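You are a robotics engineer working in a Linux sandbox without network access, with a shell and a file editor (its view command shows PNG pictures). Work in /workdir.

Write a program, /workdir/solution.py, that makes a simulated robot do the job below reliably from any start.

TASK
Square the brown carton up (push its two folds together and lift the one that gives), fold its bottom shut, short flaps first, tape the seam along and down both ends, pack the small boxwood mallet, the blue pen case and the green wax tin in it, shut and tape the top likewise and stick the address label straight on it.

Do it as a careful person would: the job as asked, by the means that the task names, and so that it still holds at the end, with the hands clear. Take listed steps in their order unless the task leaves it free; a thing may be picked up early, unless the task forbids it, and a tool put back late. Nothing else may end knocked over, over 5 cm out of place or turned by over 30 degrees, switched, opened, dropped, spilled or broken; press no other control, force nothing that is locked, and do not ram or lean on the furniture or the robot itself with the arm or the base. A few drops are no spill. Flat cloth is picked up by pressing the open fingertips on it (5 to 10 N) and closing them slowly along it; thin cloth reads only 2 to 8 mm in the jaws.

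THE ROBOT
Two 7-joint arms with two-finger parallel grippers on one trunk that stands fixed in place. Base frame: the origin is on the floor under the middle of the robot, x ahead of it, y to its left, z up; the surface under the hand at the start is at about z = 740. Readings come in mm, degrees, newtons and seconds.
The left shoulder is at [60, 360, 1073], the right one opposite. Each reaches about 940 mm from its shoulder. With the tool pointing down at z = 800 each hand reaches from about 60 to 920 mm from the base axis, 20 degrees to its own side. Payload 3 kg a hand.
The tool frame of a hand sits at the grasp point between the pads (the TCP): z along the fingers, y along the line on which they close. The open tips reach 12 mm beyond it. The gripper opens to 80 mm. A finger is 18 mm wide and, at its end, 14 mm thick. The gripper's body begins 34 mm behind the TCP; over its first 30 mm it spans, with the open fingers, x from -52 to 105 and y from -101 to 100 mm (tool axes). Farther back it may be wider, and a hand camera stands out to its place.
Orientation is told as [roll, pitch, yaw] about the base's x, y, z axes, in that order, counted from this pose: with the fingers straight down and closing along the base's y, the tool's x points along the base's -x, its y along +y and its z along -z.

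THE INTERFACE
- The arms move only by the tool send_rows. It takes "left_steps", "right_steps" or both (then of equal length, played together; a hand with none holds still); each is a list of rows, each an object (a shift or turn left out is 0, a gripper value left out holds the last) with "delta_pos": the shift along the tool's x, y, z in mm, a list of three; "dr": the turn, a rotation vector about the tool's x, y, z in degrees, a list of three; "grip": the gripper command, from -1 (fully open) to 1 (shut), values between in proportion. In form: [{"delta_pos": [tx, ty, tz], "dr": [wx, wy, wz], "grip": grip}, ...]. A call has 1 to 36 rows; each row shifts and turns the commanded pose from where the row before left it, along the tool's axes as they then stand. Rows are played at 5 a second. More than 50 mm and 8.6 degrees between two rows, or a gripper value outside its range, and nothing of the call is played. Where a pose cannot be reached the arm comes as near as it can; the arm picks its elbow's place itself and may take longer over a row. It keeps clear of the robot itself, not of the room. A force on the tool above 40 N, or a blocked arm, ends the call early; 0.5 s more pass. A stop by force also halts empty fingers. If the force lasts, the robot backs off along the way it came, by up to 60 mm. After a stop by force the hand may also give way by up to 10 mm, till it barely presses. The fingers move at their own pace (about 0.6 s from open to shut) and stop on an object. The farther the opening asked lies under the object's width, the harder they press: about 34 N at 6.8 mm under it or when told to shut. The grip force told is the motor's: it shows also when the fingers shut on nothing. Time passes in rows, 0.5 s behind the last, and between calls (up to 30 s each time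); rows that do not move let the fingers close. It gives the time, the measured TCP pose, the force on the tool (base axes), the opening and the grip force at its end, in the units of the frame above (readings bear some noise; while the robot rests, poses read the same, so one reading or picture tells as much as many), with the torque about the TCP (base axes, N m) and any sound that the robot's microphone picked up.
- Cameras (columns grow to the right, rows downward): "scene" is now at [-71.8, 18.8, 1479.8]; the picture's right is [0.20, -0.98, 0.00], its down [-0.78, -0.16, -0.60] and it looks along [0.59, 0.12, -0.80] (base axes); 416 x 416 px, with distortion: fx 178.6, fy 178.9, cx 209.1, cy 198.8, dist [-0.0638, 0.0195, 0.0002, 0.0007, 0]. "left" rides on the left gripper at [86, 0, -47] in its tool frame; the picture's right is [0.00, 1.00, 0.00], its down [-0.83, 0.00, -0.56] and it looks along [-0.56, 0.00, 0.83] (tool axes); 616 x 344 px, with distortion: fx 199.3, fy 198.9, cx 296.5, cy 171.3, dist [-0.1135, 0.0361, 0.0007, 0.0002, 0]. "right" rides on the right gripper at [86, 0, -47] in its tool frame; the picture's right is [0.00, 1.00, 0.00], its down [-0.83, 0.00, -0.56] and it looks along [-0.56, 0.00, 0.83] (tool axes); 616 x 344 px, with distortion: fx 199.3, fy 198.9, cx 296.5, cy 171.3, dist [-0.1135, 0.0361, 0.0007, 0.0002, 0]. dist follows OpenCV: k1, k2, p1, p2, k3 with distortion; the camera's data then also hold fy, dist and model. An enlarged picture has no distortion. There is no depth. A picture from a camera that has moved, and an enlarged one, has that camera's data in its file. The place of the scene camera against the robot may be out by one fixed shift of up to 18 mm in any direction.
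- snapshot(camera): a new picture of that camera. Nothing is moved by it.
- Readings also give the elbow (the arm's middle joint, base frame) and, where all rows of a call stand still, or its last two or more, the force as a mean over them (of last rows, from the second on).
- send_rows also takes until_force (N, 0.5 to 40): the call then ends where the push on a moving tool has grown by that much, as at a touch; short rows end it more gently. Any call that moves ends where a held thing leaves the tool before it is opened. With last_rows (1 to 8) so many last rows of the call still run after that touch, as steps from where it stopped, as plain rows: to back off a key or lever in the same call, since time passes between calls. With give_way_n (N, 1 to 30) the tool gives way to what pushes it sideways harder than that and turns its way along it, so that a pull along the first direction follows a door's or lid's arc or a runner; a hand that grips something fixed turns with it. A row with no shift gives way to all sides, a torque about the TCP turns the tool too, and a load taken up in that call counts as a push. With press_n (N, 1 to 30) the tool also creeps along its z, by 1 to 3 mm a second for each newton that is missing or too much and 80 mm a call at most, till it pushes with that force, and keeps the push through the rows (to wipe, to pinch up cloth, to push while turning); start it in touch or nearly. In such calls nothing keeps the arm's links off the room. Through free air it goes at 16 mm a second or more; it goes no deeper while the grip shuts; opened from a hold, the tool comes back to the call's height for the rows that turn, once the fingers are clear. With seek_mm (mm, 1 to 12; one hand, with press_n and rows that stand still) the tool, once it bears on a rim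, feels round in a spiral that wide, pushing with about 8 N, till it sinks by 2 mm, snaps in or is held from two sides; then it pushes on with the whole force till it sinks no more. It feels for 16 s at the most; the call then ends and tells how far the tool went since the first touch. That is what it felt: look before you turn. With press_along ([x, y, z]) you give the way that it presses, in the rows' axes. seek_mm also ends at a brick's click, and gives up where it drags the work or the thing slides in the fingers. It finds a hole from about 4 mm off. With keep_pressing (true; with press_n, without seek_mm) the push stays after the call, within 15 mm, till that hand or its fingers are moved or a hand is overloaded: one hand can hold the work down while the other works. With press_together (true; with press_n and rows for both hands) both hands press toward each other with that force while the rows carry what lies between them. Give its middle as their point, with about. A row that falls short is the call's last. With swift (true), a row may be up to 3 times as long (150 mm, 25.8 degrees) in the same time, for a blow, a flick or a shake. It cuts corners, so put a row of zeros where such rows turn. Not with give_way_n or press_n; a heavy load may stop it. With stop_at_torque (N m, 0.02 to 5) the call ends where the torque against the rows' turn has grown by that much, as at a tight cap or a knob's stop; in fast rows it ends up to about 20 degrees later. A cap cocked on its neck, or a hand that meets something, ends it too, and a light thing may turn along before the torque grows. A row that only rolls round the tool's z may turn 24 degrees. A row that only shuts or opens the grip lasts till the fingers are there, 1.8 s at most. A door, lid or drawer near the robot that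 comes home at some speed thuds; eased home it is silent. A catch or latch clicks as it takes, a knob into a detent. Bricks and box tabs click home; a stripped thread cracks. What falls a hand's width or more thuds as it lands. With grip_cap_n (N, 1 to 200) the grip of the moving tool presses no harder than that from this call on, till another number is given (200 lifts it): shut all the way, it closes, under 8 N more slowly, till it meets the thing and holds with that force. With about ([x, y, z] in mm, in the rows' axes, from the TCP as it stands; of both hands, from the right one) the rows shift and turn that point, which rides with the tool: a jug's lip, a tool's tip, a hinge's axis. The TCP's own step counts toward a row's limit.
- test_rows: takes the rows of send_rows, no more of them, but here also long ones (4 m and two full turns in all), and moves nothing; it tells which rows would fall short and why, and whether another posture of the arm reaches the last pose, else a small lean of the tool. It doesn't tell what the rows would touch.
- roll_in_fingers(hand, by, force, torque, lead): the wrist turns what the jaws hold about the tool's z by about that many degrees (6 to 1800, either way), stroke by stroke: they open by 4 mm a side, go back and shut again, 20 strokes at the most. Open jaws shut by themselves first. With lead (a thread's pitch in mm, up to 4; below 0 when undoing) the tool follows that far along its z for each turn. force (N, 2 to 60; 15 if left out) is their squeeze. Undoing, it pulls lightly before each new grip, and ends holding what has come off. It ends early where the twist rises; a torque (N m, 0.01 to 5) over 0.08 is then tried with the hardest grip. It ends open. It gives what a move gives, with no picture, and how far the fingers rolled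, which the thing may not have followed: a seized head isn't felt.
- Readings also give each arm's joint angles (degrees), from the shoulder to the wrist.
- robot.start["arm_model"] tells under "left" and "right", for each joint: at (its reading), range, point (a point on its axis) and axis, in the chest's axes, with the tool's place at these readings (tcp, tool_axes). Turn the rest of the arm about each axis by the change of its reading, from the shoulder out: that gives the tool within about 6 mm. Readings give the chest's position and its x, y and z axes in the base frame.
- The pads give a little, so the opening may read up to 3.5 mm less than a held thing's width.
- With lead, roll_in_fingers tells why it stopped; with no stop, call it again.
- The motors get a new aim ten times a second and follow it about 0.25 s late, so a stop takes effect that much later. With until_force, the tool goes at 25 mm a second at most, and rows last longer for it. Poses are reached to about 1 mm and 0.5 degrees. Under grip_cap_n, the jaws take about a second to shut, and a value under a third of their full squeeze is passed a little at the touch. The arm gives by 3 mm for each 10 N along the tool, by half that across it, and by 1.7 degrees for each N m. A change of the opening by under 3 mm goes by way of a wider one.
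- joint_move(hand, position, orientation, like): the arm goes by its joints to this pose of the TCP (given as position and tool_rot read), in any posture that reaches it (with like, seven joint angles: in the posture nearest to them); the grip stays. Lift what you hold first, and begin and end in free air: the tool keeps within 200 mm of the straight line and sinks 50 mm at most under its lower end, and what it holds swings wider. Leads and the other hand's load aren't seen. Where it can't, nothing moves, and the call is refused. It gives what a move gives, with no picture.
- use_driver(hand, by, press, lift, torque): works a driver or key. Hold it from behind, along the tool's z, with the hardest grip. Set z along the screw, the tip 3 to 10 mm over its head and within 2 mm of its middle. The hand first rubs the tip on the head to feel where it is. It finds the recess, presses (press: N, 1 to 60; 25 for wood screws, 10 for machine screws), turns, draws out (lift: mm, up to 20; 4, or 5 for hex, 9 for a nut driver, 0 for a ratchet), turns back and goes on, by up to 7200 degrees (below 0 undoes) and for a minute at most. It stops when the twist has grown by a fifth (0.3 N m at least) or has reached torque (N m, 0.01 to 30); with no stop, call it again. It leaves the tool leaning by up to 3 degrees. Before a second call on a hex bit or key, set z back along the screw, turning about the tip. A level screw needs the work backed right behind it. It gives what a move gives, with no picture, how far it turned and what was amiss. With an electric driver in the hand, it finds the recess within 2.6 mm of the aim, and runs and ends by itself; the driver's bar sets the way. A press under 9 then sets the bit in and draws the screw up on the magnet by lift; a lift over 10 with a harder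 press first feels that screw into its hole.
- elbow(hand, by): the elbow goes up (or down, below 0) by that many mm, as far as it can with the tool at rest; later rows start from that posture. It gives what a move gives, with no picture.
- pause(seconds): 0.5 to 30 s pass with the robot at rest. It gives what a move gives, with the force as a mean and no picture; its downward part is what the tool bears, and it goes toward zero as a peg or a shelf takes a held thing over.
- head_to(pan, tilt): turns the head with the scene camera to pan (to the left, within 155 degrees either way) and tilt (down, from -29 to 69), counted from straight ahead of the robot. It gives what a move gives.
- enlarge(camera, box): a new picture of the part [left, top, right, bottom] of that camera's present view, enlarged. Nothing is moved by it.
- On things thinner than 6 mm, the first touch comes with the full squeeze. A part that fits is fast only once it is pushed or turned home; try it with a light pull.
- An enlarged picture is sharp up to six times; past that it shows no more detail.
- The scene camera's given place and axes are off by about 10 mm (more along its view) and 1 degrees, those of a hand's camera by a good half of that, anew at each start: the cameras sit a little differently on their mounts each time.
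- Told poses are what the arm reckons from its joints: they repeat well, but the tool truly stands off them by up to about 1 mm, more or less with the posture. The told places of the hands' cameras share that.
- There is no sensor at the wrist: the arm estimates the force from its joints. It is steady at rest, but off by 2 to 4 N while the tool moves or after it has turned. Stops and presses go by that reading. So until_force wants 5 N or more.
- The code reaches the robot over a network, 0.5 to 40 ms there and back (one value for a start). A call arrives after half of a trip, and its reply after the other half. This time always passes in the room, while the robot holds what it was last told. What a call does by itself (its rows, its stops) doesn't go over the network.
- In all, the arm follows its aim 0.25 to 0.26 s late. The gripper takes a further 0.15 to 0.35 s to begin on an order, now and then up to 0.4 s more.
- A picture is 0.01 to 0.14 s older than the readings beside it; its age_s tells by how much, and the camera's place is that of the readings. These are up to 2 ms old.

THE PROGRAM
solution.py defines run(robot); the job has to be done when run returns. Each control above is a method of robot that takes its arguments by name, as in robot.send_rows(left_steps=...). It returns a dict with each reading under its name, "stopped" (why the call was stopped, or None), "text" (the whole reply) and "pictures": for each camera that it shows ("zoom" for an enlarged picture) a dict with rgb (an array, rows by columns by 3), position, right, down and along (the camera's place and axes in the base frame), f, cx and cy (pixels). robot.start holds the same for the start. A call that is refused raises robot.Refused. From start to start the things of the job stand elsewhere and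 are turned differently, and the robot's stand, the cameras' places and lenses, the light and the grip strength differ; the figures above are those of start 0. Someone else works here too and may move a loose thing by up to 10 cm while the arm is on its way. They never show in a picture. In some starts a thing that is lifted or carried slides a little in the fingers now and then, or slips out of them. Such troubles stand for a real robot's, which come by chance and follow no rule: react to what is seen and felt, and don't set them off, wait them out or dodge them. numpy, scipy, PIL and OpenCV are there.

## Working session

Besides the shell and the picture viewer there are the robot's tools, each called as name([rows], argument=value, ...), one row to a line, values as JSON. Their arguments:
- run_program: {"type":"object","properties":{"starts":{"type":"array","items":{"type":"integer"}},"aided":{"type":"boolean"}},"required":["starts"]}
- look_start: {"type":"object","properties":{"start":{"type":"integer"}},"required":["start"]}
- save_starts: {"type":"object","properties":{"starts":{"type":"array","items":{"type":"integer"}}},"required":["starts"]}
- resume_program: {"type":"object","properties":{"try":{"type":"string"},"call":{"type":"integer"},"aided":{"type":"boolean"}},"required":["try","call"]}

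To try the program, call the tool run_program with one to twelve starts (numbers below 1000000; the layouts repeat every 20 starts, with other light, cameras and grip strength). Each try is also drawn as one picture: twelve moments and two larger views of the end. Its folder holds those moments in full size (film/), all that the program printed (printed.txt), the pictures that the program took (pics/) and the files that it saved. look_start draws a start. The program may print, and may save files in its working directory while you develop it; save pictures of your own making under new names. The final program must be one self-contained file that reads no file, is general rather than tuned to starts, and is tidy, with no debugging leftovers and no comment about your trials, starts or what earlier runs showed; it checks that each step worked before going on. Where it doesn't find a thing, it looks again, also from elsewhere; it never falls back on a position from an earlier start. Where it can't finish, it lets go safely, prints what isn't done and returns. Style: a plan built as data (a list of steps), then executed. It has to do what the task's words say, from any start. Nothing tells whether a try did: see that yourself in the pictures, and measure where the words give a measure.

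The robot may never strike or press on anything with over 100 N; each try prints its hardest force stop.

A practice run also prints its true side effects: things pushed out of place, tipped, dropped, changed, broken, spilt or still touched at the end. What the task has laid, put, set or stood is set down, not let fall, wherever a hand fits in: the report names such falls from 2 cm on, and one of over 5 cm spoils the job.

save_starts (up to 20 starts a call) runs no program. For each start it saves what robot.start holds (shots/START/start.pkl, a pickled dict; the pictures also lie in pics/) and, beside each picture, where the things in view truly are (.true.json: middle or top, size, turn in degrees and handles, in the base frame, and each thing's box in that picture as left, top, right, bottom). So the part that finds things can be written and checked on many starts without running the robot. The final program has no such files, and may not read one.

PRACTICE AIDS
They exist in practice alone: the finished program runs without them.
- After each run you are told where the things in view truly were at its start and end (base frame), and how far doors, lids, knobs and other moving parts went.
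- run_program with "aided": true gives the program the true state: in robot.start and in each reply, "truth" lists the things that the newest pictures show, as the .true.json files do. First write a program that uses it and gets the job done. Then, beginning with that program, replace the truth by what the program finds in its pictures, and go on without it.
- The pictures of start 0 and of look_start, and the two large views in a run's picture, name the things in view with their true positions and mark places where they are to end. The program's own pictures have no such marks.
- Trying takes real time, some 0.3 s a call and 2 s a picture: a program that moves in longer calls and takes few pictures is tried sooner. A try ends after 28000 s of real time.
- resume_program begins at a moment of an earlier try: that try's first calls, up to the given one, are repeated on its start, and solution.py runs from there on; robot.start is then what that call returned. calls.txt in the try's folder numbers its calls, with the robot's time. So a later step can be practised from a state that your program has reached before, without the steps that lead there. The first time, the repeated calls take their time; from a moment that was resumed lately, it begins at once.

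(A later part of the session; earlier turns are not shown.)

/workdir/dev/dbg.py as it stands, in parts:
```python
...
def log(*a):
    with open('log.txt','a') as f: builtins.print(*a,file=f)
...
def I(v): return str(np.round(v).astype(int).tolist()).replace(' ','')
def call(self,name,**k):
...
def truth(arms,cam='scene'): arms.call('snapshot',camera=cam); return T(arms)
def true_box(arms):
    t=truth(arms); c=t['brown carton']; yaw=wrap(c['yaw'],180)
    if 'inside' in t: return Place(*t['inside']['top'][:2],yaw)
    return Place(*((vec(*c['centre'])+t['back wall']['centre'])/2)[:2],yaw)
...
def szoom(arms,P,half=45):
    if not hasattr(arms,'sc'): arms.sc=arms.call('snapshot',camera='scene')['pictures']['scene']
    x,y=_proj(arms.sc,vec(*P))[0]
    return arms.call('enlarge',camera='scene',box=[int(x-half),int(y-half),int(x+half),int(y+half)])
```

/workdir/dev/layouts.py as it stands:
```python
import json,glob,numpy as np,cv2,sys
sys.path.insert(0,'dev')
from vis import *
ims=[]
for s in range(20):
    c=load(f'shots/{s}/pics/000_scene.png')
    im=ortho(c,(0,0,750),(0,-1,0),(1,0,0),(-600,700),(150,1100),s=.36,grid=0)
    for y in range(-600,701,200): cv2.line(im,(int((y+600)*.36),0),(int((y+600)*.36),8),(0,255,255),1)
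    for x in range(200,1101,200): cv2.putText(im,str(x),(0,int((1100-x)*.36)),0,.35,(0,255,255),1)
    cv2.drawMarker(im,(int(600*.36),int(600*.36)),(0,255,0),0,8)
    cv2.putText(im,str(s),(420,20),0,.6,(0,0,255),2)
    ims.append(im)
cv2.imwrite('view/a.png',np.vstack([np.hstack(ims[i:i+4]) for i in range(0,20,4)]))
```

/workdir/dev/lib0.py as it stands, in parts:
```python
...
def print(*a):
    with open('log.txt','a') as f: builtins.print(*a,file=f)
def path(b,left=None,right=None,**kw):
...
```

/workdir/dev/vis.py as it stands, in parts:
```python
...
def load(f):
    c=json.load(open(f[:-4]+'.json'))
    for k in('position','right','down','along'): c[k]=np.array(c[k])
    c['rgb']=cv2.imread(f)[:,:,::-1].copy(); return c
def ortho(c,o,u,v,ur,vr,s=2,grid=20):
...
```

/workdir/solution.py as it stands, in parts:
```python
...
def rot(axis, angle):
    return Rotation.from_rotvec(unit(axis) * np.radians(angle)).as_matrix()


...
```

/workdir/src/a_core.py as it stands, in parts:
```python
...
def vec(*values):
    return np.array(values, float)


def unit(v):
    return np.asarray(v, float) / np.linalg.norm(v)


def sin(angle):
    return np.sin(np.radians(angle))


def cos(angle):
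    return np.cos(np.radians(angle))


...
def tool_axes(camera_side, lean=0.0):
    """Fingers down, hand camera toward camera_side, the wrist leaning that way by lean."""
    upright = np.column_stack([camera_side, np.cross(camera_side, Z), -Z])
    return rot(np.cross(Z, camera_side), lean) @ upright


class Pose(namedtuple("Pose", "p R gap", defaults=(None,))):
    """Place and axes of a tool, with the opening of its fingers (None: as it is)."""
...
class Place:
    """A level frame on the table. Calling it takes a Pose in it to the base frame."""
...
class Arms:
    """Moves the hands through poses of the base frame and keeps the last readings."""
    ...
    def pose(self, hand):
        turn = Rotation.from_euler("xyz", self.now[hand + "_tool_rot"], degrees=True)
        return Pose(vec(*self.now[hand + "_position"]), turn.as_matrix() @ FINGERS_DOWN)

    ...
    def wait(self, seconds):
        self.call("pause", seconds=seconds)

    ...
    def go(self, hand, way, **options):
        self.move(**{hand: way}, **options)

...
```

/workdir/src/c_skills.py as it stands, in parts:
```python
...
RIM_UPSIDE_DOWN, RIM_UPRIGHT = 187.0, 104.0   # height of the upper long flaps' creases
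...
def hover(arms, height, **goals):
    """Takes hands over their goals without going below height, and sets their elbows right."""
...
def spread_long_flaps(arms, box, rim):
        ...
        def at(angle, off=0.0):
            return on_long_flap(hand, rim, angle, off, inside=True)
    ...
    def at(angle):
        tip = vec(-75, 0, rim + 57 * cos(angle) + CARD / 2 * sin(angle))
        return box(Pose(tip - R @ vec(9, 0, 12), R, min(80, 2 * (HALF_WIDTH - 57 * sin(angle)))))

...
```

```bash
cd /workdir && python3 dev/layouts.py && python3 - <<'E'
import json
for s in range(20):
    T={t['name']:t for t in json.load(open(f'shots/{s}/pics/000_scene.true.json'))['things']}
    for c in('left','right'):
        for t in json.load(open(f'shots/{s}/pics/000_{c}.true.json'))['things']: T.setdefault(t['name'],t)
    o=f'{s:2d}'
    for k,n in(('C','brown carton'),('M','small boxwood mallet'),('P','blue pen case'),('T','green wax tin'),('F','label feeder')):
        if n in T: t=T[n]; o+=f" {k}({t['centre'][0]:.0f},{t['centre'][1]:.0f},{t['yaw']:.0f})"
    for n in T:
        if 'tape' in n or 'leaf' in n: t=T[n]; o+=f" {n}({t['centre'][0]:.0f},{t['centre'][1]:.0f},{t.get('yaw',0):.0f})"
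    print(o)
E
cat dev/kin.py
```

```text
 0 C(410,-5,-90) M(299,252,0) P(463,255,-88) T(385,210,-90) F(596,235,-90)
 1 C(558,-3,-95) M(490,254,-1) P(696,211,-95) T(611,173,-71) blue tape gun(710,-427,10)
 2 C(374,96,-85) M(290,345,-12) P(497,493,-22) T(430,313,-117) F(574,280,-105) leaflet(800,-191,-85)
 3 C(399,3,-65) M(374,316,25) P(525,264,113) T(652,94,-110) F(670,280,-107)
 4 M(491,283,-1) P(682,275,-80) T(583,259,130) F(801,287,-102)
 5 C(561,-48,-106) M(375,287,3) P(613,202,44) T(481,262,55) F(767,204,-77)
 6 C(533,-31,-25) M(385,246,5) P(628,242,-80) T(520,198,-81) F(763,164,-108) blue tape gun(611,-395,7)
 7 C(377,20,-73) M(348,286,3) P(566,340,-82) T(541,202,66) F(707,219,-101) blue tape gun(512,-326,17)
 8 M(289,274,-11) P(469,288,-85) T(395,316,95) F(635,304,-120)
 9 C(556,-30,-75) M(493,267,9) P(651,303,-86) T(608,169,84)
10 M(481,267,6) P(679,175,-178) T(629,290,8) blue tape gun(660,-397,22)
11 C(417,-1,-81) M(282,280,-1) P(441,261,-120) T(628,94,176) F(587,287,-108) leaflet(782,-177,-85)
12 M(377,236,-4) P(574,365,-95) T(484,268,-110) F(707,280,-112)
13 C(410,-5,-90) M(299,252,0) P(440,347,157) T(459,177,18) F(596,235,-90)
14 C(610,-5,-90) M(499,253,0) P(633,305,-24) T(627,183,-28) blue tape gun(619,-416,10)
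15 C(455,51,-98) M(314,295,-3) P(496,273,-108) T(397,250,-85) F(616,334,-86) leaflet(736,-277,-90)
16 C(410,-16,-82) M(403,283,1) P(633,259,-95) T(624,107,-59) F(746,213,-89) blue tape gun(559,-390,12) leaflet(874,-378,-82)
17 C(373,-42,-76) M(275,289,-2) P(525,211,-97) T(372,253,128) F(647,153,-113) leaflet(780,-256,-94) blue tape gun(478,-395,19)
18 C(395,67,-69) M(358,316,-1) P(516,366,171) T(466,282,22) F(682,320,-95)
19 C(520,6,-72) M(388,268,6) P(602,282,-88) T(509,263,42) F(722,108,-89) leaflet(857,-205,-93)
import numpy as np, pickle
from scipy.spatial.transform import Rotation as Rot
def rodr(a,t):
    K=np.array([[0,-a[2],a[1]],[a[2],0,-a[0]],[-a[1],a[0],0]]); return np.eye(3)+np.sin(t)*K+(1-np.cos(t))*K@K
def logR(R):
    v=np.array([R[2,1]-R[1,2],R[0,2]-R[2,0],R[1,0]-R[0,1]])/2; s=np.linalg.norm(v); c=(np.trace(R)-1)/2
    return v*np.arctan2(s,c)/s if s>1e-9 else v
class Arm:
    def __init__(s,m,chest=(0,0,1073)):
        s.at=np.array(m['at']); s.rng=np.array(m['range']); s.pt=np.array(m['point'])+chest
        s.ax=np.array(m['axis']); s.ax/=np.linalg.norm(s.ax,axis=1)[:,None]
        s.tcp=np.array(m['tcp'])+chest; s.R=Rot.from_matrix(np.array(m['tool_axes']).T).as_matrix()
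    def fk(s,q):
        R=np.eye(3); t=np.zeros(3); P=[];A=[]
        for i in range(7):
            P.append(R@s.pt[i]+t); A.append(R@s.ax[i])
            r=rodr(s.ax[i],np.radians(q[i]-s.at[i])); t=t+R@(s.pt[i]-r@s.pt[i]); R=R@r
        return R@s.tcp+t,R@s.R,np.array(P),np.array(A)
    def jac(s,q):
        p,R,P,A=s.fk(q); return p,R,np.vstack([np.cross(A,p-P).T/1000,A.T])
    def ik(s,q,p,R,it=30,bias=None):
        q=np.array(q,float)
        for i in range(it):
            p0,R0,J=s.jac(q); e=np.r_[(p-p0)/1000,logR(R@R0.T)]
            if np.abs(e).max()<1e-4: break
            free=np.ones(7)
            for k in range(3):
                Jf=J*free; d=np.degrees(Jf.T@np.linalg.solve(Jf@Jf.T+1e-5*np.eye(6),e))
                d*=min(1,8/max(np.abs(d).max(),1e-9))
                bad=((q+d<s.rng[:,0])|(q+d>s.rng[:,1]))&(free>0)
                if not bad.any(): break
                free[bad]=0
            q=np.clip(q+d,s.rng[:,0],s.rng[:,1])
        return q,np.linalg.norm(e[:3])*1000+np.degrees(np.linalg.norm(e[3:]))
    def line(s,q,p,R,n=None):
        p0,R0,_,_=s.fk(q); w=logR(R@R0.T); n=n or int(max(np.linalg.norm(p-p0)/20,np.degrees(np.linalg.norm(w))/4))+1
        for i in range(1,n+1): q,e=s.ik(q,p0+(p-p0)*i/n,Rot.from_rotvec(w*i/n).as_matrix()@R0)
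        return q,e
    def margin(s,q): return np.minimum(q-s.rng[:,0],s.rng[:,1]-q)
S=pickle.load(open('/workdir/shots/0/start.pkl','rb'))
ARM={h:Arm(S['arm_model'][h]) for h in('left','right')}
def ikfix(A,p,R,j3=0):
    sy=A.pt[0][1]
    az=-np.degrees(np.arctan2(p[1]-sy,p[0]-60)); q=np.array([az,0,j3,130,0,60,0.]); p0,R0,_,_=A.fk(q); w=logR(R@R0.T)
    for i in range(1,41):
        f=min(1,i/30); pt=p0+(p-p0)*f; Rt=Rot.from_rotvec(w*f).as_matrix()@R0
        pc,Rc,J=A.jac(q); J[:,2]=0; e=np.r_[(pt-pc)/1000,logR(Rt@Rc.T)]
        q+=np.degrees(J.T@np.linalg.solve(J@J.T+1e-5*np.eye(6),e))
    return q
def manifold(A,q,step=6,n=45):
    p,R,_,_=A.fk(q); out=[]
    for sg in(1,-1):
        c=q.copy(); prev=None; L=[]
        for i in range(n):
            _,_,J=A.jac(c); v=np.linalg.svd(J)[2][-1]
            v=v*sg if prev is None else v*np.sign(v@prev)
            prev=v; c=c+v*step
            for k in range(2):
                pc,Rc,J=A.jac(c); c=c+np.degrees(np.linalg.pinv(J)@np.r_[(p-pc)/1000,logR(R@Rc.T)])
            L.append(c)
        out=L[::-1]+[q] if sg==1 else out+L
    return out
```

View /workdir/view/a.png

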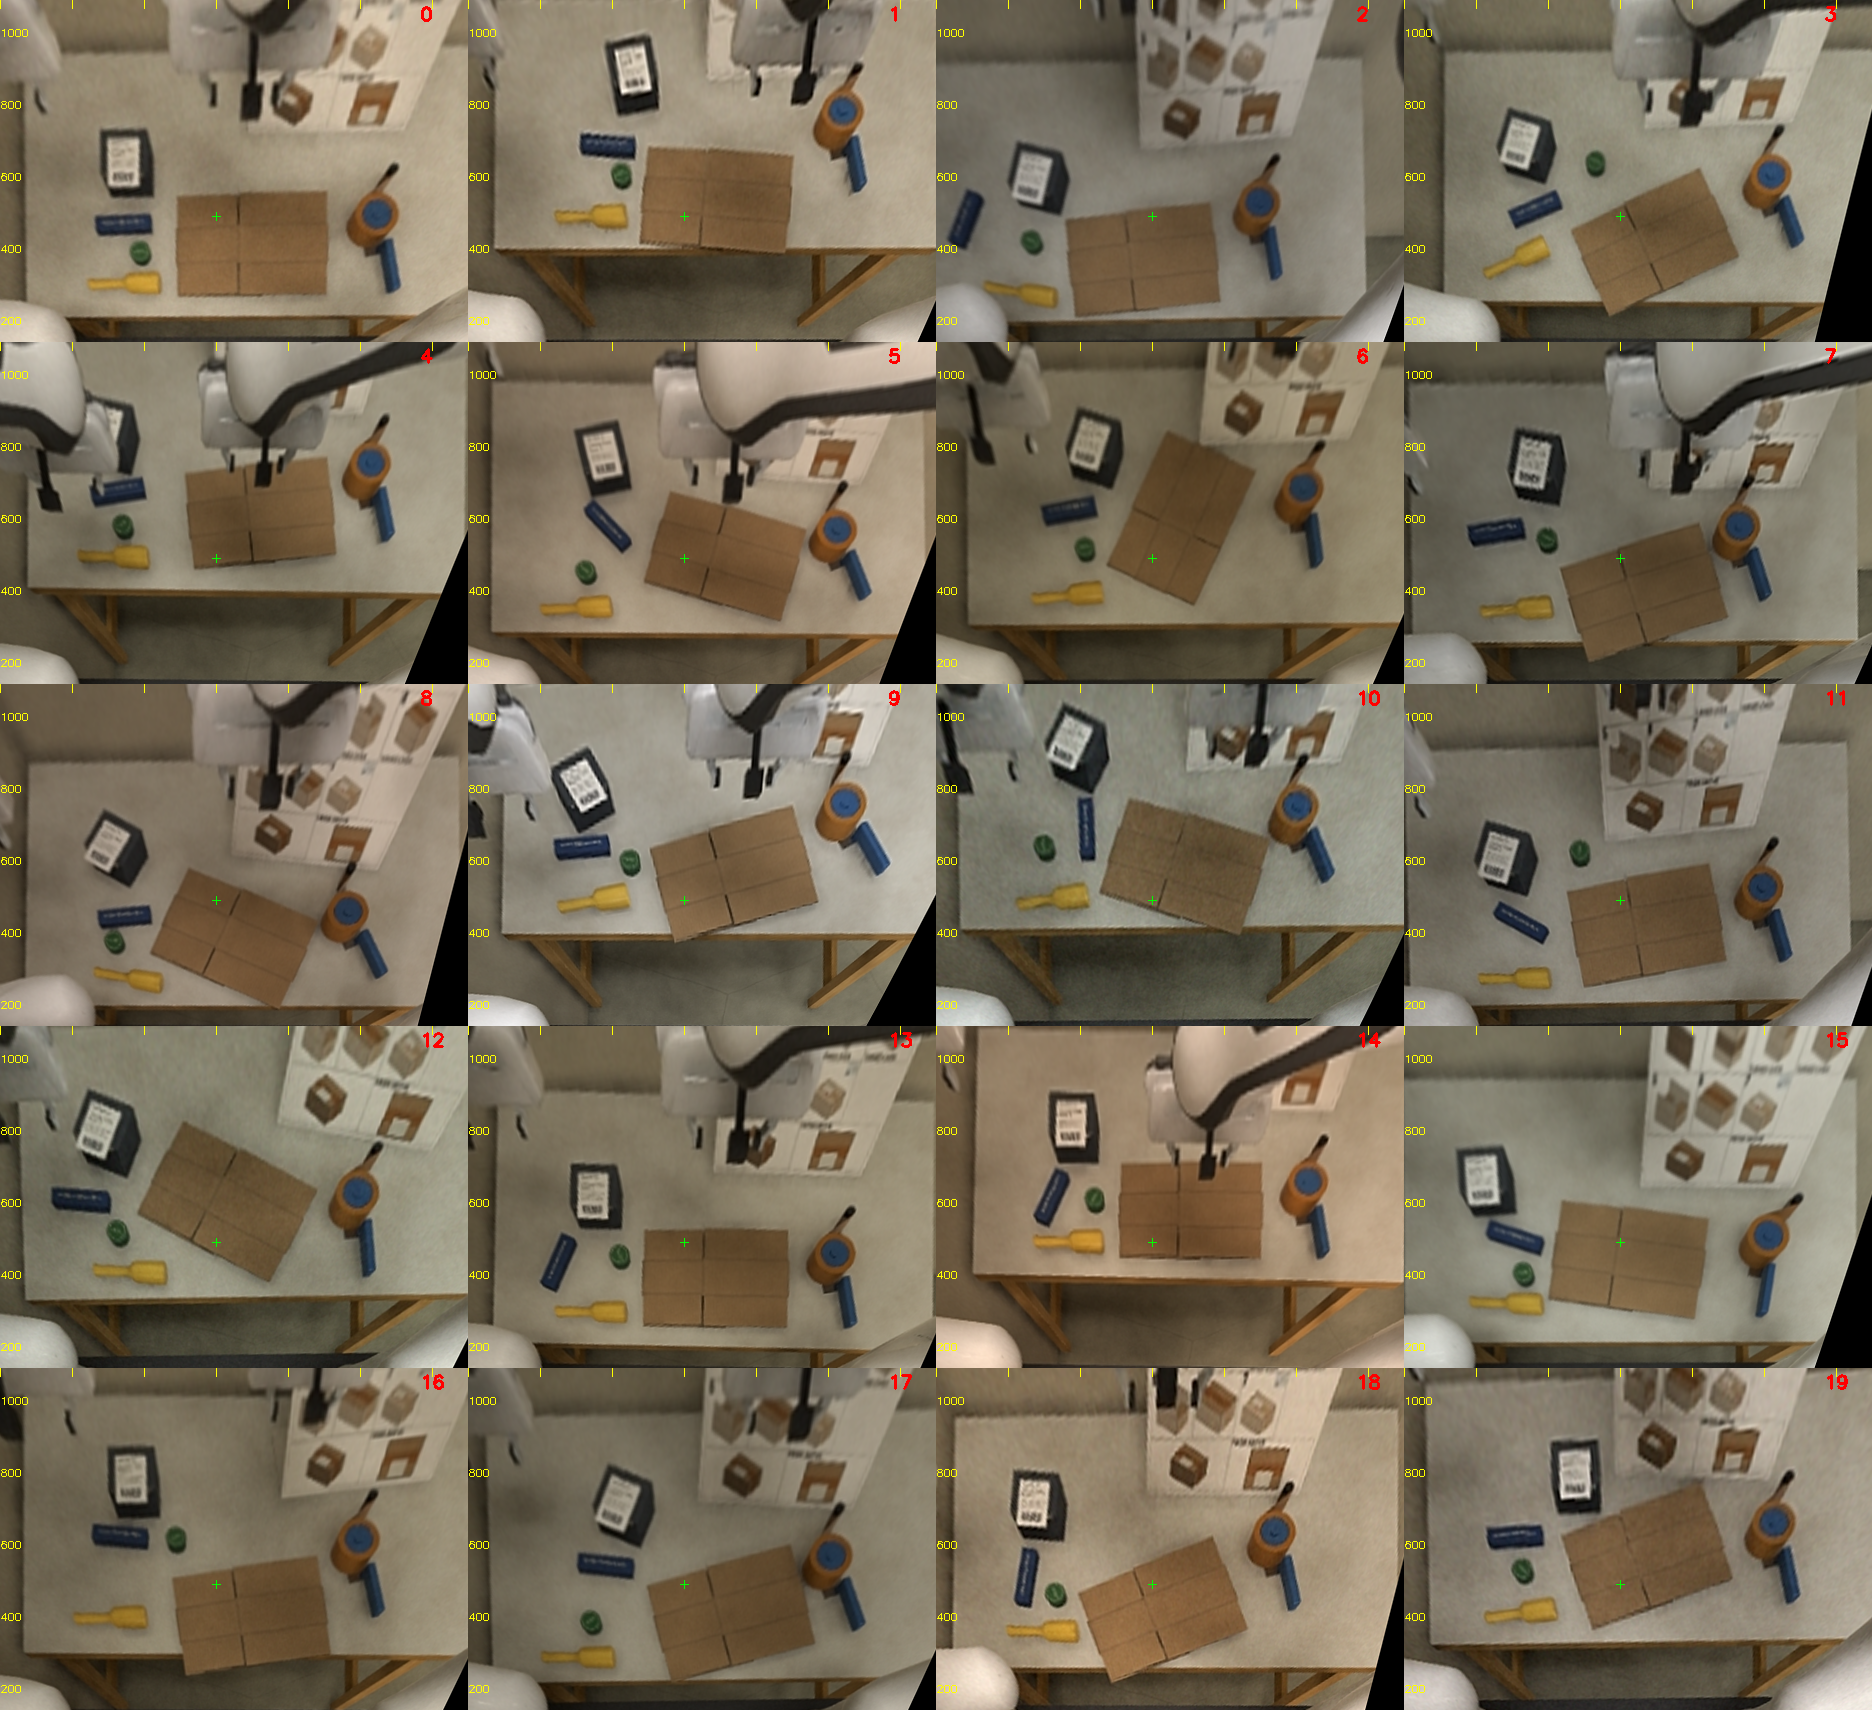

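```bash
cd /workdir
cat > src/b_room.py <<'E'


# ---------------------------------------------------------------- shapes and free room

# A block is (x, y, half length, half width, corner radius, height) in its thing's Place.
SHAPES = {
    "pen case": [(0, 0, 75, 20, 0, 24)],
    "tin": [(0, 0, 28, 28, 28, 24)],
    "mallet": [(-52, 0, 46, 27, 8, 54), (45, 0, 53, 14, 5, 42)],    # x toward the handle
    "feeder": [(26, 0, 59, 60, 0, 76), (0, 0, 57, 38, 0, 76)],      # from the label's middle, x away from its free end
    "gun": [(-88, -17, 66, 11, 0, 46), (35, 10, 53, 53, 53, 60), (70, -40, 84, 23, 0, 60)],
}


def lattice(xs, ys, zs, pitch=15):
    axes = [np.linspace(a, b, 2 + int(abs(b - a) / pitch)) for a, b in (xs, ys, zs)]
    return np.stack(np.meshgrid(*axes), -1).reshape(-1, 3)


HAND = np.vstack([lattice((-20, 20), (-102, 102), (-34, -40)), lattice((-30, 30), (-102, 102), (-60, -95), 25),
                  lattice((-52, -30), (-16, 16), (-44, -82), 25), lattice((75, 110), (-22, 22), (-50, -85), 25),
                  lattice((-45, 45), (-45, 45), (-110, -260), 40)])


def hand_points(pose):
    finger = lattice((-10, 10), (pose.gap / 2, pose.gap / 2 + 15), (12, -34))
    return pose.p + np.vstack([HAND, finger, finger * (1, -1, 1)]) @ pose.R.T


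def outline(name, place):
    """Points all over a thing, at a low height."""
    points = []
    for x, y, a, b, radius, _ in SHAPES[name]:
        a, b = a - 0.2 * radius, b - 0.2 * radius
        points.append(lattice((x - a, x + a), (y - b, y + b), (5, 5))[::2])
    return place.at(np.vstack(points))


def clearance(points, things):
    """The least distance from the points to the things, a dict of Places; below 0 inside one."""
    least = np.inf
    for name, place in things.items():
        local = (points - place.p) @ place.R
        for x, y, a, b, radius, height in SHAPES[name]:
            over = np.abs(local[:, :2] - (x, y)) - (a - radius, b - radius)
            beside = np.linalg.norm(np.maximum(over, 0), axis=1) + np.minimum(over.max(axis=1), 0) - radius
            least = min(least, np.maximum(beside, local[:, 2] - height).min())
    return least


def without(things, *names):
    return {name: place for name, place in things.items() if name not in names}
E
cat >> dev/dbg.py <<'E'
def true_things(arms,cam='scene'):
    t=truth(arms,cam); out={}
    for k,n,d in(('pen case','blue pen case',0),('tin','green wax tin',0),('mallet','small boxwood mallet',90),('feeder','address label',90),('gun','blue tape gun',0)):
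        if n in t: out[k]=Place(*t[n]['centre'][:2],t[n]['yaw']+d)
    return out
def show(arms,cam='scene'):
    t=truth(arms,cam)
    log('   ',*[f"{n.split()[-1]}{I(v['centre'])}y{v['yaw']:.0f}t{v['tilt']:.0f}" for n,v in t.items() if 'tilt' in v])
def cam_pose(target,along,dist,down):
    a=unit(along); r=unit(np.cross(down,a)); d=np.cross(a,r)
    R=Rotation.from_matrix(np.c_[r,d,a]@np.c_[vec(0,1,0),vec(-.829,0,-.559),vec(-.559,0,.829)].T).as_matrix()
    return Pose(vec(*target)-a*dist-R@vec(86,0,-47),R)
def hzoom(arms,h,k=2,at=(300,172)):
    w,hh=308/k,172/k
    return arms.call('enlarge',camera=h,box=[int(at[0]-w),int(at[1]-hh),int(at[0]+w),int(at[1]+hh)])
E
ls runs/00*_start0/pics | head -80; tail -3 runs/037_start0/calls.txt
```

```text
runs/002_start0/pics:
000_left.json
000_left.png
000_right.json
000_right.png
000_scene.json
000_scene.png

runs/003_start0/pics:
000_left.json
000_left.png
000_right.json
000_right.png
000_scene.json
000_scene.png
003_zoom.json
003_zoom.png
006_right.json
006_right.png
007_zoom.json
007_zoom.png
009_right.json
009_right.png

runs/004_start0/pics:
000_left.json
000_left.png
000_right.json
000_right.png
000_scene.json
000_scene.png
002_zoom.json
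002_zoom.png
005_zoom.json
005_zoom.png
007_zoom.json
007_zoom.png
009_zoom.json
009_zoom.png
013_zoom.json
013_zoom.png
015_zoom.json
015_zoom.png
019_zoom.json
019_zoom.png
022_zoom.json
022_zoom.png
025_zoom.json
025_zoom.png

runs/005_start0/pics:
000_left.json
000_left.png
000_right.json
000_right.png
000_scene.json
000_scene.png
002_zoom.json
002_zoom.png
005_zoom.json
005_zoom.png
007_zoom.json
007_zoom.png
009_zoom.json
009_zoom.png

runs/006_start0/pics:
000_left.json
000_left.png
000_right.json
000_right.png
000_scene.json
000_scene.png
003_scene.json
003_scene.png
017_scene.json
017_scene.png
019_scene.json
019_scene.png

126 291.7 s send_rows
127 293.1 s send_rows
128 293.1 s enlarge
```

```bash
cd /workdir && dev/mk - <<'E'
def run(robot):
    arms=Arms(robot); box=true_box(arms); log(box.x,box.y,box.yaw)
    spread_long_flaps(arms,box,RIM_UPRIGHT)
    hover(arms,300,left=Pose(vec(330,400,1050),tool_axes(-X)),right=Pose(vec(400,-400,1050),tool_axes(-Y)))
    show(arms); szoom(arms,(450,250,760),55)
    for tgt,al,d in(((300,250,760),(.25,0,-1),200),((430,235,760),(.25,0,-1),200),((560,245,800),(1,0,-.9),220)):
        arms.go('left',cam_pose(tgt,al,d,(-1,0,0))); arms.wait(.5); hzoom(arms,'left',2)
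    hover(arms,300,left=Pose(vec(400,300,1050),tool_axes(Y)))
    show(arms,'left')
E
```

```text
(no output)
```

resume_program(try="037_start0", call=128, aided=true)

```text
start 0: the program crashed; ended at 311 s after 9 calls; force stops 0; side effects: none; picture: runs/038_start0/film.png
truly, at the start (base frame, mm): brown carton middle [410.0, -5.0, 742.0], turned -90.0 degrees; small boxwood mallet middle [299.0, 252.0, 765.0], turned 0.0 degrees; brown carton inside top [365.0, -5.0, 828.0], turned -90.0 degrees; blue pen case middle [463.0, 255.0, 752.0], turned -88.0 degrees; green wax tin middle [385.0, 210.0, 752.0], turned -90.0 degrees; address label middle [570.0, 235.0, 815.0], turned -90.0 degrees; brown carton left wall middle [410.0, 30.0, 749.0], turned to 2.0 degrees (shut 90.0, open 0.0); brown carton left bottom flap middle [320.0, 30.0, 749.0], turned to 0.0 degrees (shut 90.0, open 0.0); brown carton left top flap middle [500.0, 30.0, 749.0], turned to 0.0 degrees (shut 90.0, open 0.0); brown carton front bottom flap middle [316.0, -5.0, 742.0], turned to 0.0 degrees (shut 90.0, open 0.0); brown carton front top flap middle [504.0, -5.0, 742.0], turned to 0.0 degrees (shut 90.0, open 0.0); brown carton back wall middle [410.0, -175.0, 752.0], turned to 178.0 degrees (shut 90.0, open 0.0); label feeder middle [596.0, 235.0, 777.0], turned -90.0 degrees; brown carton back bottom flap middle [316.0, -175.0, 752.0], turned to 0.0 degrees (shut 90.0, open 0.0); brown carton back top flap middle [504.0, -175.0, 752.0], turned to 0.0 degrees (shut 90.0, open 0.0)
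truly, at the end (base frame, mm): brown carton middle [548.0, 76.0, 792.0], turned 0.0 degrees; small boxwood mallet middle [299.0, 252.0, 765.0], turned 0.0 degrees; blue pen case middle [463.0, 255.0, 752.0], turned -88.0 degrees; green wax tin middle [385.0, 210.0, 752.0], turned -90.0 degrees; address label middle [571.0, 263.0, 815.0], turned -101.0 degrees; blue tape gun middle [423.0, -416.0, 769.0], turned 10.0 degrees; brown carton back top flap middle [548.0, -131.0, 871.0], turned to -49.8 degrees (shut 90.0, open 0.0); brown carton front top flap middle [548.0, 109.0, 871.0], turned to -49.3 degrees (shut 90.0, open 0.0); label feeder middle [596.0, 258.0, 777.0], turned -101.0 degrees; brown carton back wall middle [548.0, -98.0, 792.0], turned to 90.1 degrees (shut 90.0, open 0.0); brown carton left top flap middle [427.0, -11.0, 882.0], turned to 1.1 degrees (shut 90.0, open 0.0)
truly, parts that move: brown carton left wall turns from 90 (shut) to 0 (open) degrees: 2 at the start, 2 to 89.9 on the way, 89.9 at the end; brown carton left bottom flap turns from 90 (shut) to 0 (open) degrees: 0 at the start, 0 to 90 on the way, 89.9 at the end; brown carton left top flap turns from 90 (shut) to 0 (open) degrees: 0 at the start, 0 to 1.1 on the way, 1.1 at the end; brown carton front bottom flap turns from 90 (shut) to 0 (open) degrees: 0 at the start, 0 to 90.3 on the way, 90.1 at the end; brown carton front top flap turns from 90 (shut) to 0 (open) degrees: 0 at the start, -49.3 to 7.7 on the way, -49.3 at the end; brown carton back wall turns from 90 (shut) to 0 (open) degrees: 178 at the start, 90.1 to 178 on the way, 90.1 at the end; brown carton back bottom flap turns from 90 (shut) to 0 (open) degrees: 0 at the start, 0 to 90.3 on the way, 90 at the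 end; brown carton back top flap turns from 90 (shut) to 0 (open) degrees: 0 at the start, -49.8 to 7 on the way, -49.8 at the end
Traceback (most recent call last):
  File "solution.py", line 568, in run
    arms.go('left',cam_pose(tgt,al,d,(-1,0,0))); arms.wait(.5); hzoom(arms,'left',2)
    ~~~~~~~^^^^^^^^^^^^^^^^^^^^^^^^^^^^^^^^^^^^
  File "solution.py", line 211, in go
    self.move(**{hand: way}, **options)
    ~~~~~~~~~^^^^^^^^^^^^^^^^^^^^^^^^^^
  File "solution.py", line 208, in move
    raise Failed(stopped)
<run_path>.Failed: stopped in row 6 (left hand): the arm was blocked (forearm on something outside); the commanded pose is now the measured one
```

```bash
cd /workdir && dev/out 2
```

```text
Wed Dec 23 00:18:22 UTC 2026
548.5 -10.5 0
2 hover t295 l[548,50,968] F[3,-1,-2] g60 r[548,-70,968] F[0,1,0] g60 C[548,76,792]y0t90 bb:90 bt:1 fb:90 ft:1 lt:1 lw:90 rb:90 rt:0 
3 spread_long_ t303 l[549,114,942] F[3,-1,-3] g60 r[549,-135,942] F[0,2,-2] g60 bt:-50 ft:-49 
4 spread_long_ t304 l[549,114,977] F[3,-1,-2] g60 r[549,-135,976] F[0,1,2] g60 
5 hover t308 l[331,401,1050] F[0,1,1] g60 r[401,-400,1050] F[1,1,1] g60 
    carton[548,76,792]y0t90 mallet[299,252,765]y0t91 case[463,255,752]y-88t0 tin[385,210,752]y-90t0 label[571,263,815]y-101t0 gun[423,-416,769]y10t0 feeder[596,258,777]y-101t0
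9 run t312 l[312,376,1019] F[-1,2,-2] g60 q[7,-58,-3,174,-18,64,-15] hardest press of base, trunk or arm so far: 96 N / stopped in row 6 (left hand): the arm was blocked (forearm on something outside); the commanded pose
137 311.5 s send_rows
```

View /workdir/view/m.png

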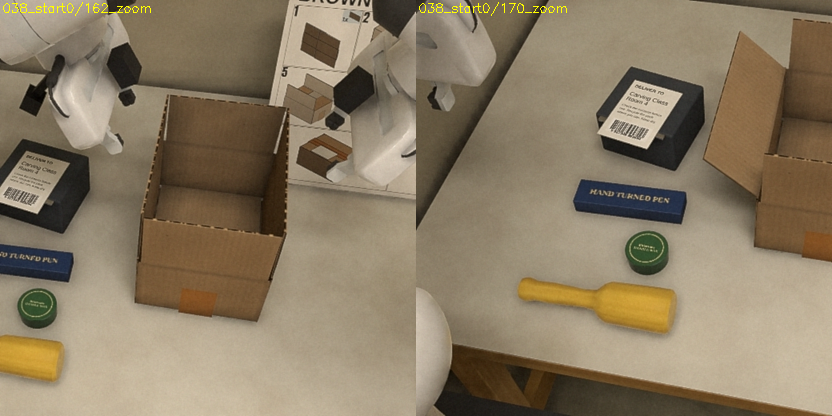

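```bash
cd /workdir && tail -1 runs/038_start0/replies.jsonl | python3 -c "
import json,sys; r=json.loads(sys.stdin.read()); print({k:v for k,v in r.items() if k.startswith('left')})"; ls runs/038_start0/film; python3 - <<'E'
import pickle
for s in range(20):
    S=pickle.load(open(f'/workdir/shots/{s}/start.pkl','rb'))
    print(s,S['left_position'],S['left_elbow'],S['right_position'],S['right_elbow'],S['head pan, tilt'],S['chest position'])
E
```

```text
{'left_position': [312.2, 376.0, 1018.9], 'left_tool_rot': [12.8, 3.7, -28.0], 'left_wrist_force': [-1.3, 1.7, -1.8], 'left_wrist_torque': [-0.07, -0.11, -0.14], 'left_finger_gap': 59.8, 'left_finger_force': 0.0, 'left_joint angles': [7.1, -58.5, -3.2, 173.7, -17.6, 64.3, -15.4], 'left_elbow': [-164.0, 393.0, 1308.0], "left joints allow a turn about the tool's z of": [230.0, -140.0]}
00_183s.png
01_196s.png
02_208s.png
03_220s.png
04_234s.png
05_248s.png
06_264s.png
07_284s.png
08_293s.png
09_308s.png
10_308s.png
11_311s.png
0 [409.5, 316.7, 1077.3] [-57.0, 364.1, 1378.0] [408.7, -31.2, 1082.9] [65.9, -346.1, 1399.2] [11.6, 53.0] [-0.1, 0.1, 1073.0]
1 [527.5, 392.1, 1027.6] [83.9, 360.0, 1399.0] [507.5, -160.4, 1030.4] [97.9, -339.1, 1397.0] [15.6, 49.5] [-0.2, 0.0, 1072.8]
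2 [404.9, 502.9, 1102.6] [-32.1, 318.0, 1384.1] [612.0, 32.9, 1049.4] [230.2, -246.8, 1328.1] [19.3, 51.7] [0.1, 0.1, 1072.9]
3 [570.0, 393.3, 1067.2] [109.9, 361.9, 1395.9] [406.7, -56.1, 1104.8] [43.9, -356.1, 1399.0] [16.9, 52.5] [-0.1, 0.0, 1073.1]
4 [438.1, 272.9, 1008.5] [9.0, 356.2, 1395.9] [480.7, -66.8, 1012.4] [118.0, -317.9, 1392.0] [9.1, 46.2] [0.0, 0.1, 1073.0]
5 [596.0, 357.0, 1067.6] [133.1, 360.1, 1391.2] [406.0, -61.4, 1077.5] [45.9, -354.0, 1399.0] [9.5, 48.9] [-0.1, -0.2, 1073.1]
6 [517.3, 290.7, 1000.7] [90.2, 351.0, 1398.0] [530.8, -138.3, 1107.0] [102.2, -337.0, 1396.0] [12.1, 48.5] [0.1, -0.0, 1072.9]
7 [435.0, 429.7, 1004.6] [8.0, 345.1, 1394.9] [405.8, -63.6, 1059.2] [49.1, -350.9, 1398.9] [15.4, 49.4] [0.1, 0.1, 1073.0]
8 [358.4, 429.6, 1080.9] [-102.9, 317.1, 1352.1] [409.1, -32.8, 1103.0] [58.1, -346.0, 1399.1] [18.2, 52.1] [-0.0, -0.2, 1072.9]
9 [421.9, 315.4, 1061.6] [-39.0, 361.8, 1384.1] [512.8, -80.6, 1029.0] [130.0, -317.2, 1389.1] [9.2, 38.3] [0.0, 0.1, 1073.1]
10 [483.0, 280.7, 1047.1] [36.0, 352.9, 1398.8] [551.2, -146.3, 1019.7] [142.0, -325.0, 1386.9] [14.5, 43.8] [0.0, 0.0, 1073.0]
11 [423.9, 366.5, 1051.6] [-36.1, 365.1, 1385.1] [645.1, -41.7, 1018.5] [239.0, -272.1, 1331.0] [10.2, 56.1] [0.0, 0.1, 1073.0]
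12 [477.8, 332.8, 1015.4] [39.9, 353.1, 1399.1] [568.4, -18.7, 1067.4] [181.0, -284.0, 1366.8] [4.6, 51.4] [0.1, 0.0, 1072.9]
13 [429.4, 307.0, 1072.9] [-34.0, 361.1, 1385.9] [406.0, -61.0, 1084.2] [44.9, -355.3, 1398.9] [8.3, 52.5] [-0.0, -0.0, 1072.8]
14 [503.4, 388.0, 1086.3] [37.9, 357.9, 1399.0] [480.1, -70.9, 1001.1] [121.1, -316.8, 1391.1] [1.7, 52.8] [-0.0, 0.0, 1072.9]
15 [474.4, 469.3, 1065.8] [29.1, 355.1, 1398.0] [599.0, 25.4, 1100.1] [213.2, -258.9, 1343.0] [16.8, 47.5] [0.0, -0.1, 1073.2]
16 [493.1, 266.4, 1083.1] [35.9, 351.9, 1399.1] [626.4, -148.4, 1004.6] [206.1, -310.9, 1360.9] [6.3, 50.0] [-0.1, 0.1, 1073.0]
17 [498.7, 339.9, 1021.5] [58.0, 358.9, 1400.0] [509.5, -146.5, 1047.1] [98.0, -338.1, 1397.0] [9.8, 49.0] [-0.0, 0.1, 1073.2]
18 [440.1, 477.7, 1011.2] [23.0, 346.0, 1397.2] [485.5, 6.5, 1109.1] [125.8, -303.0, 1388.1] [19.1, 53.5] [0.2, -0.1, 1073.0]
19 [525.4, 340.0, 1105.8] [55.0, 357.9, 1400.1] [655.6, -110.5, 1028.8] [229.1, -296.0, 1344.9] [7.8, 47.9] [-0.0, -0.1, 1073.1]
```

View /workdir/runs/038_start0/film.png

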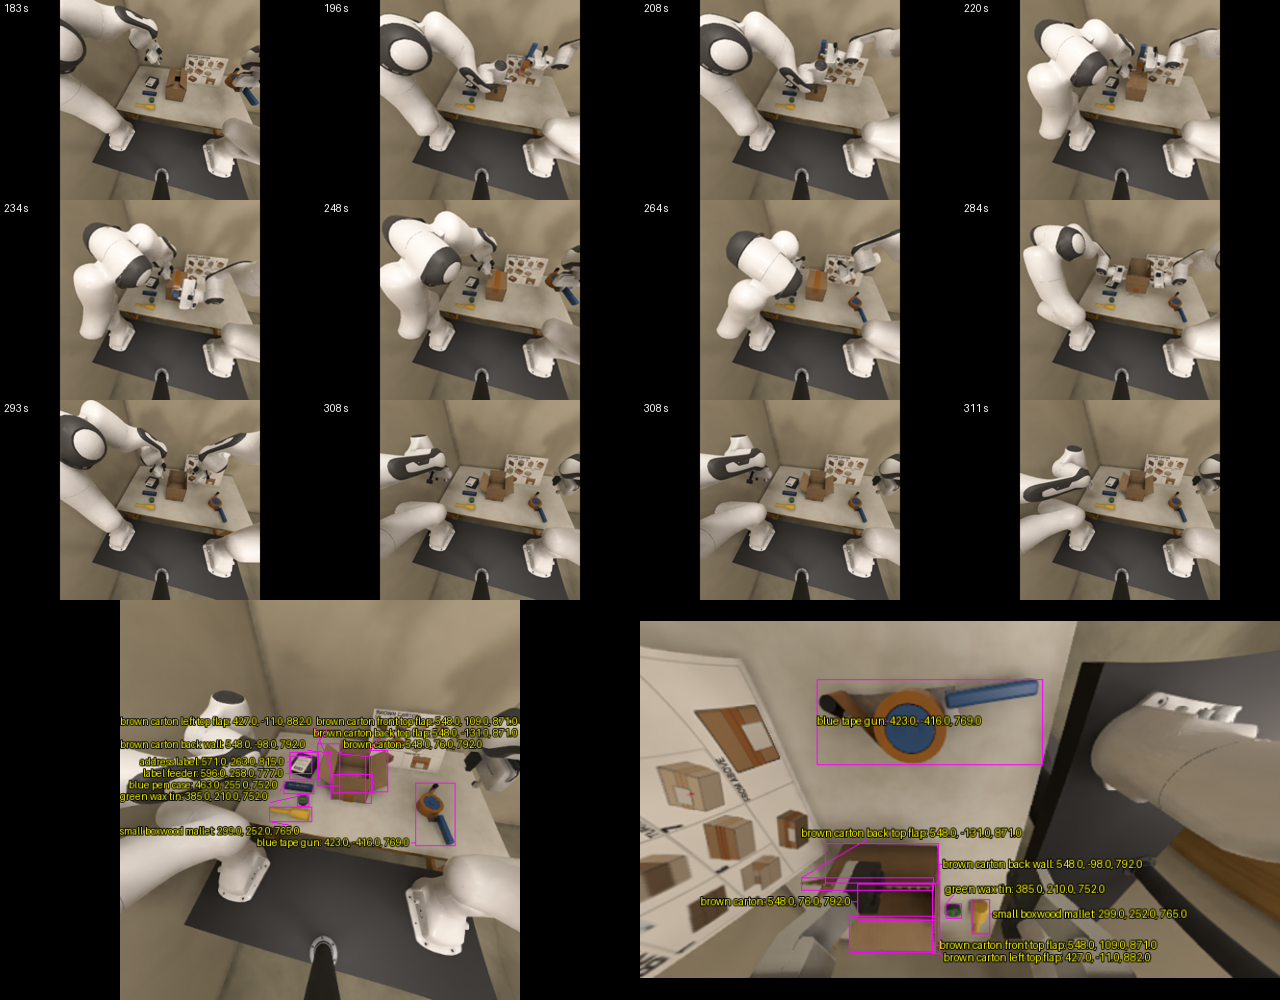

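```bash
cd /workdir && python3 - <<'E'
import sys; sys.path.insert(0,'dev')
from vis import *
c=load('runs/038_start0/pics/170_zoom.png')
a=ortho(c,(299,252,767),(0,1,0),(-1,0,0),(-130,130),(-50,50),s=4)
b=ortho(c,(571,263,815),(np.cos(-.19),np.sin(-.19),0),(-np.sin(-.19),np.cos(-.19),0),(-130,130),(-80,80),s=4)
cv2.imwrite('view/a.png',np.vstack([a,b]))
E
```

```text
(no output)
```

View /workdir/view/a.png

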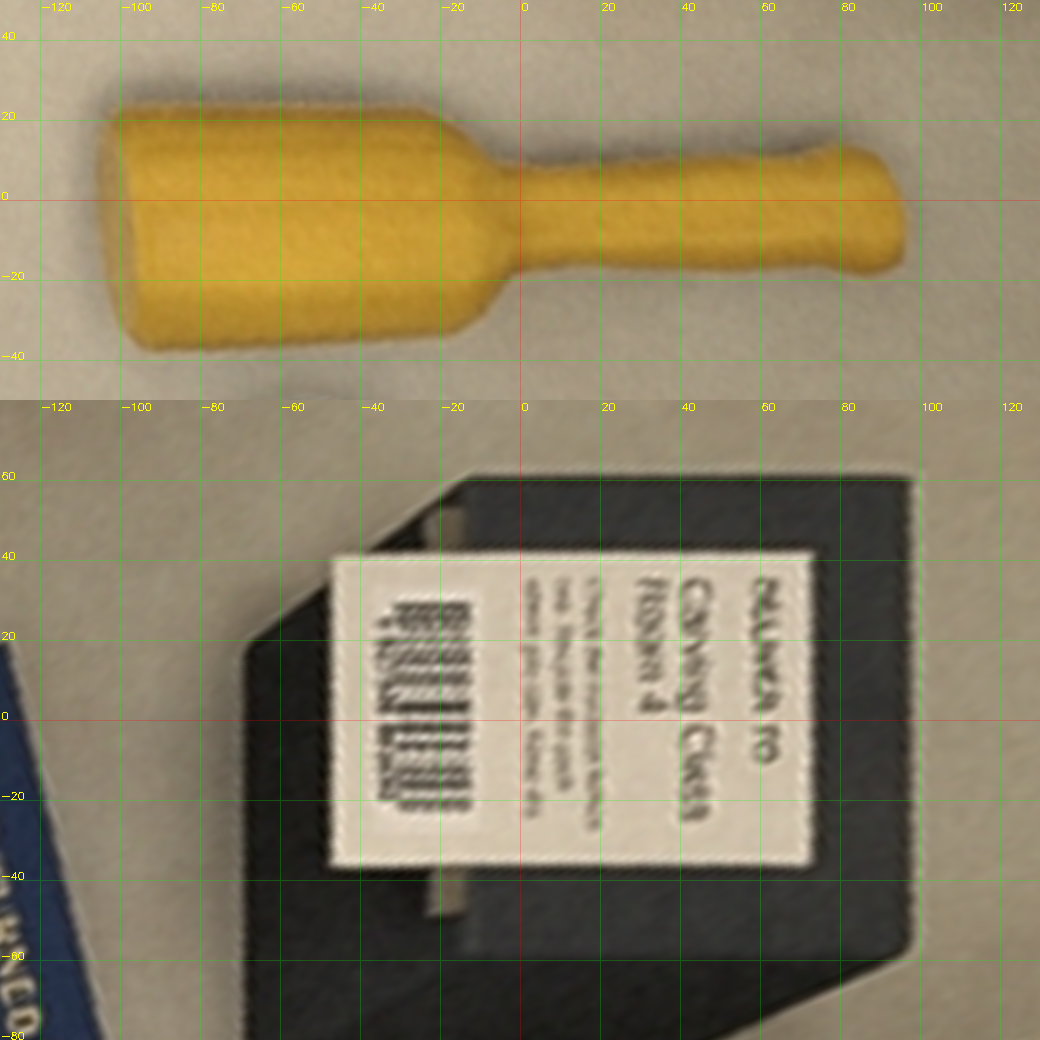

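```bash
cd /workdir && dev/mk && python3 - <<'E'
from solution import *
def clr(pose,parts=False):
    P=np.vstack([lattice((-20,20),(-102,102),(-34,-40),4), lattice((-30,30),(-102,102),(-60,-95),5),
      lattice((-52,-30),(-16,16),(-44,-82),5), lattice((75,110),(-22,22),(-50,-85),5),lattice((-48,48),(-30,30),(-110,-260),8)])@pose.R.T+pose.p
    y=np.abs(P[:,1]); z=P[:,2]
    wall=np.maximum(np.abs(y-87)-2,z-104)
    flap=np.where((z>100)&(z<170),((z-104)*sin(49)-(y-87)*cos(49)),99)
    end=np.where(z<187,120-np.abs(P[:,0]),99)
    return [round(v,1) for v in(wall[P[:,1]>0].min(),wall[P[:,1]<0].min(),flap[P[:,1]>0].min(),flap[P[:,1]<0].min(),end.min())]
for lam,y in((-15,-5),(-20,2),(-20,5),(-25,8),(-25,12)): print('pen',lam,y,clr(Pose(vec(0,y,26),tool_axes(Y,lam))))
for lam,y in((-20,25),(-25,30),(-25,35)): print('tin',lam,y,clr(Pose(vec(0,y,49),tool_axes(Y,lam))))
for r in(0,8,12,16,20):
  for y,z in((-38,61),(-42,61),(-42,66)): print('mallet',r,y,z,clr(Pose(vec(10,y,z),rot(X,-r)@tool_axes(X,-13))))
E
```

```text
pen -15 -5 [np.float64(-0.7), np.float64(8.5), np.float64(-1.8), np.float64(16.6), np.float64(18.0)]
pen -20 2 [np.float64(5.0), np.float64(8.9), np.float64(4.2), np.float64(10.9), np.float64(18.0)]
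pen -20 5 [np.float64(3.6), np.float64(8.9), np.float64(2.2), np.float64(12.8), np.float64(18.0)]
pen -25 8 [np.float64(10.1), np.float64(3.0), np.float64(10.7), np.float64(4.3), np.float64(18.0)]
pen -25 12 [np.float64(8.3), np.float64(7.0), np.float64(8.1), np.float64(7.0), np.float64(18.0)]
tin -20 25 [np.float64(17.6), np.float64(31.9), np.float64(6.4), np.float64(23.9), np.float64(18.0)]
tin -25 30 [np.float64(22.0), np.float64(25.0), np.float64(13.6), np.float64(21.1), np.float64(18.0)]
tin -25 35 [np.float64(22.0), np.float64(30.0), np.float64(10.3), np.float64(24.4), np.float64(18.0)]
mallet 0 -38 61 [np.float64(21.0), np.float64(-0.1), np.float64(12.4), np.float64(-37.5), np.float64(14.1)]
mallet 0 -42 61 [np.float64(25.0), np.float64(-0.2), np.float64(15.0), np.float64(-40.1), np.float64(14.1)]
mallet 0 -42 66 [np.float64(25.0), np.float64(-0.2), np.float64(14.7), np.float64(-40.4), np.float64(14.1)]
mallet 8 -38 61 [np.float64(12.3), np.float64(-1.3), np.float64(7.9), np.float64(-31.8), np.float64(14.1)]
mallet 8 -42 61 [np.float64(15.8), np.float64(-1.3), np.float64(10.5), np.float64(-34.5), np.float64(14.1)]
mallet 8 -42 66 [np.float64(16.4), np.float64(-0.7), np.float64(12.9), np.float64(-30.7), np.float64(14.1)]
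mallet 12 -38 61 [np.float64(7.9), np.float64(-0.8), np.float64(5.5), np.float64(-24.7), np.float64(14.1)]
mallet 12 -42 61 [np.float64(11.2), np.float64(-0.9), np.float64(8.1), np.float64(-27.3), np.float64(14.1)]
mallet 12 -42 66 [np.float64(12.1), np.float64(0.6), np.float64(8.7), np.float64(-23.6), np.float64(14.1)]
mallet 16 -38 61 [np.float64(3.6), np.float64(0.7), np.float64(2.5), np.float64(-17.5), np.float64(14.1)]
mallet 16 -42 61 [np.float64(6.8), np.float64(-0.3), np.float64(5.1), np.float64(-20.1), np.float64(14.1)]
mallet 16 -42 66 [np.float64(7.9), np.float64(3.6), np.float64(5.9), np.float64(-16.3), np.float64(14.1)]
mallet 20 -38 61 [np.float64(-0.7), np.float64(4.0), np.float64(-1.3), np.float64(-10.1), np.float64(14.1)]
mallet 20 -42 61 [np.float64(2.2), np.float64(2.7), np.float64(1.3), np.float64(-12.8), np.float64(14.1)]
mallet 20 -42 66 [np.float64(3.4), np.float64(6.3), np.float64(2.5), np.float64(-9.0), np.float64(14.1)]
```

```bash
cd /workdir && python3 - <<'E'
from solution import *
H=np.vstack([lattice((-20,20),(-102,102),(-34,-40),4), lattice((-30,30),(-102,102),(-60,-92),5),
      lattice((-52,-30),(-16,16),(-44,-82),5), lattice((75,110),(-22,22),(-50,-85),5),lattice((-48,48),(-30,30),(-110,-260),8)])
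def clr(pose,parts=False):
    P=H@pose.R.T+pose.p
    y=np.abs(P[:,1]); z=P[:,2]
    wall=np.maximum(85-y,z-104)
    flap=np.where((z>104)&(z<170),((z-104)*sin(49)-(y-87)*cos(49)),99)
    end=np.where(z<187,120-np.abs(P[:,0]),99)
    return [round(float(v),1) for v in(wall[P[:,1]>0].min(),wall[P[:,1]<0].min(),flap[P[:,1]>0].min(),flap[P[:,1]<0].min(),end.min())]
for lean in(-8,-18):
 for r in(0,5,10,15,20,25):
  best=None
  for z in range(60,100,2):
    for y in range(0,-55,-3):
        c=clr(Pose(vec(15,y,z),rot(X,-r)@tool_axes(X,lean)))
        if min(c[:2])>=6 and min(c[2:4])>=0: best=(z,y,c);break
    if best: break
  print(lean,r,best)
E
```

```text
-8 0 (88, 0, [14.9, 14.9, 1.4, 1.4, 3.0])
-8 5 (90, -9, [7.9, 21.9, 0.5, 5.6, 3.0])
-8 10 (90, -30, [7.6, 23.2, 7.3, 0.8, 3.0])
-8 15 (84, -33, [7.0, 21.0, 10.0, 3.4, 3.0])
-8 20 (76, -42, [6.1, 15.8, 7.0, 0.7, 3.0])
-8 25 (72, -51, [6.0, 12.6, 7.0, 1.0, 3.0])
-18 0 (92, 0, [14.2, 14.2, 0.8, 0.8, 15.8])
-18 5 (94, -9, [7.2, 21.2, 0.2, 4.8, 15.8])
-18 10 (96, -27, [6.0, 24.6, 5.9, 3.2, 15.8])
-18 15 (86, -33, [6.0, 18.4, 7.3, 0.6, 15.8])
-18 20 (82, -42, [7.9, 16.0, 8.2, 0.8, 15.8])
-18 25 (78, -51, [8.1, 13.1, 8.9, 1.0, 15.8])
```

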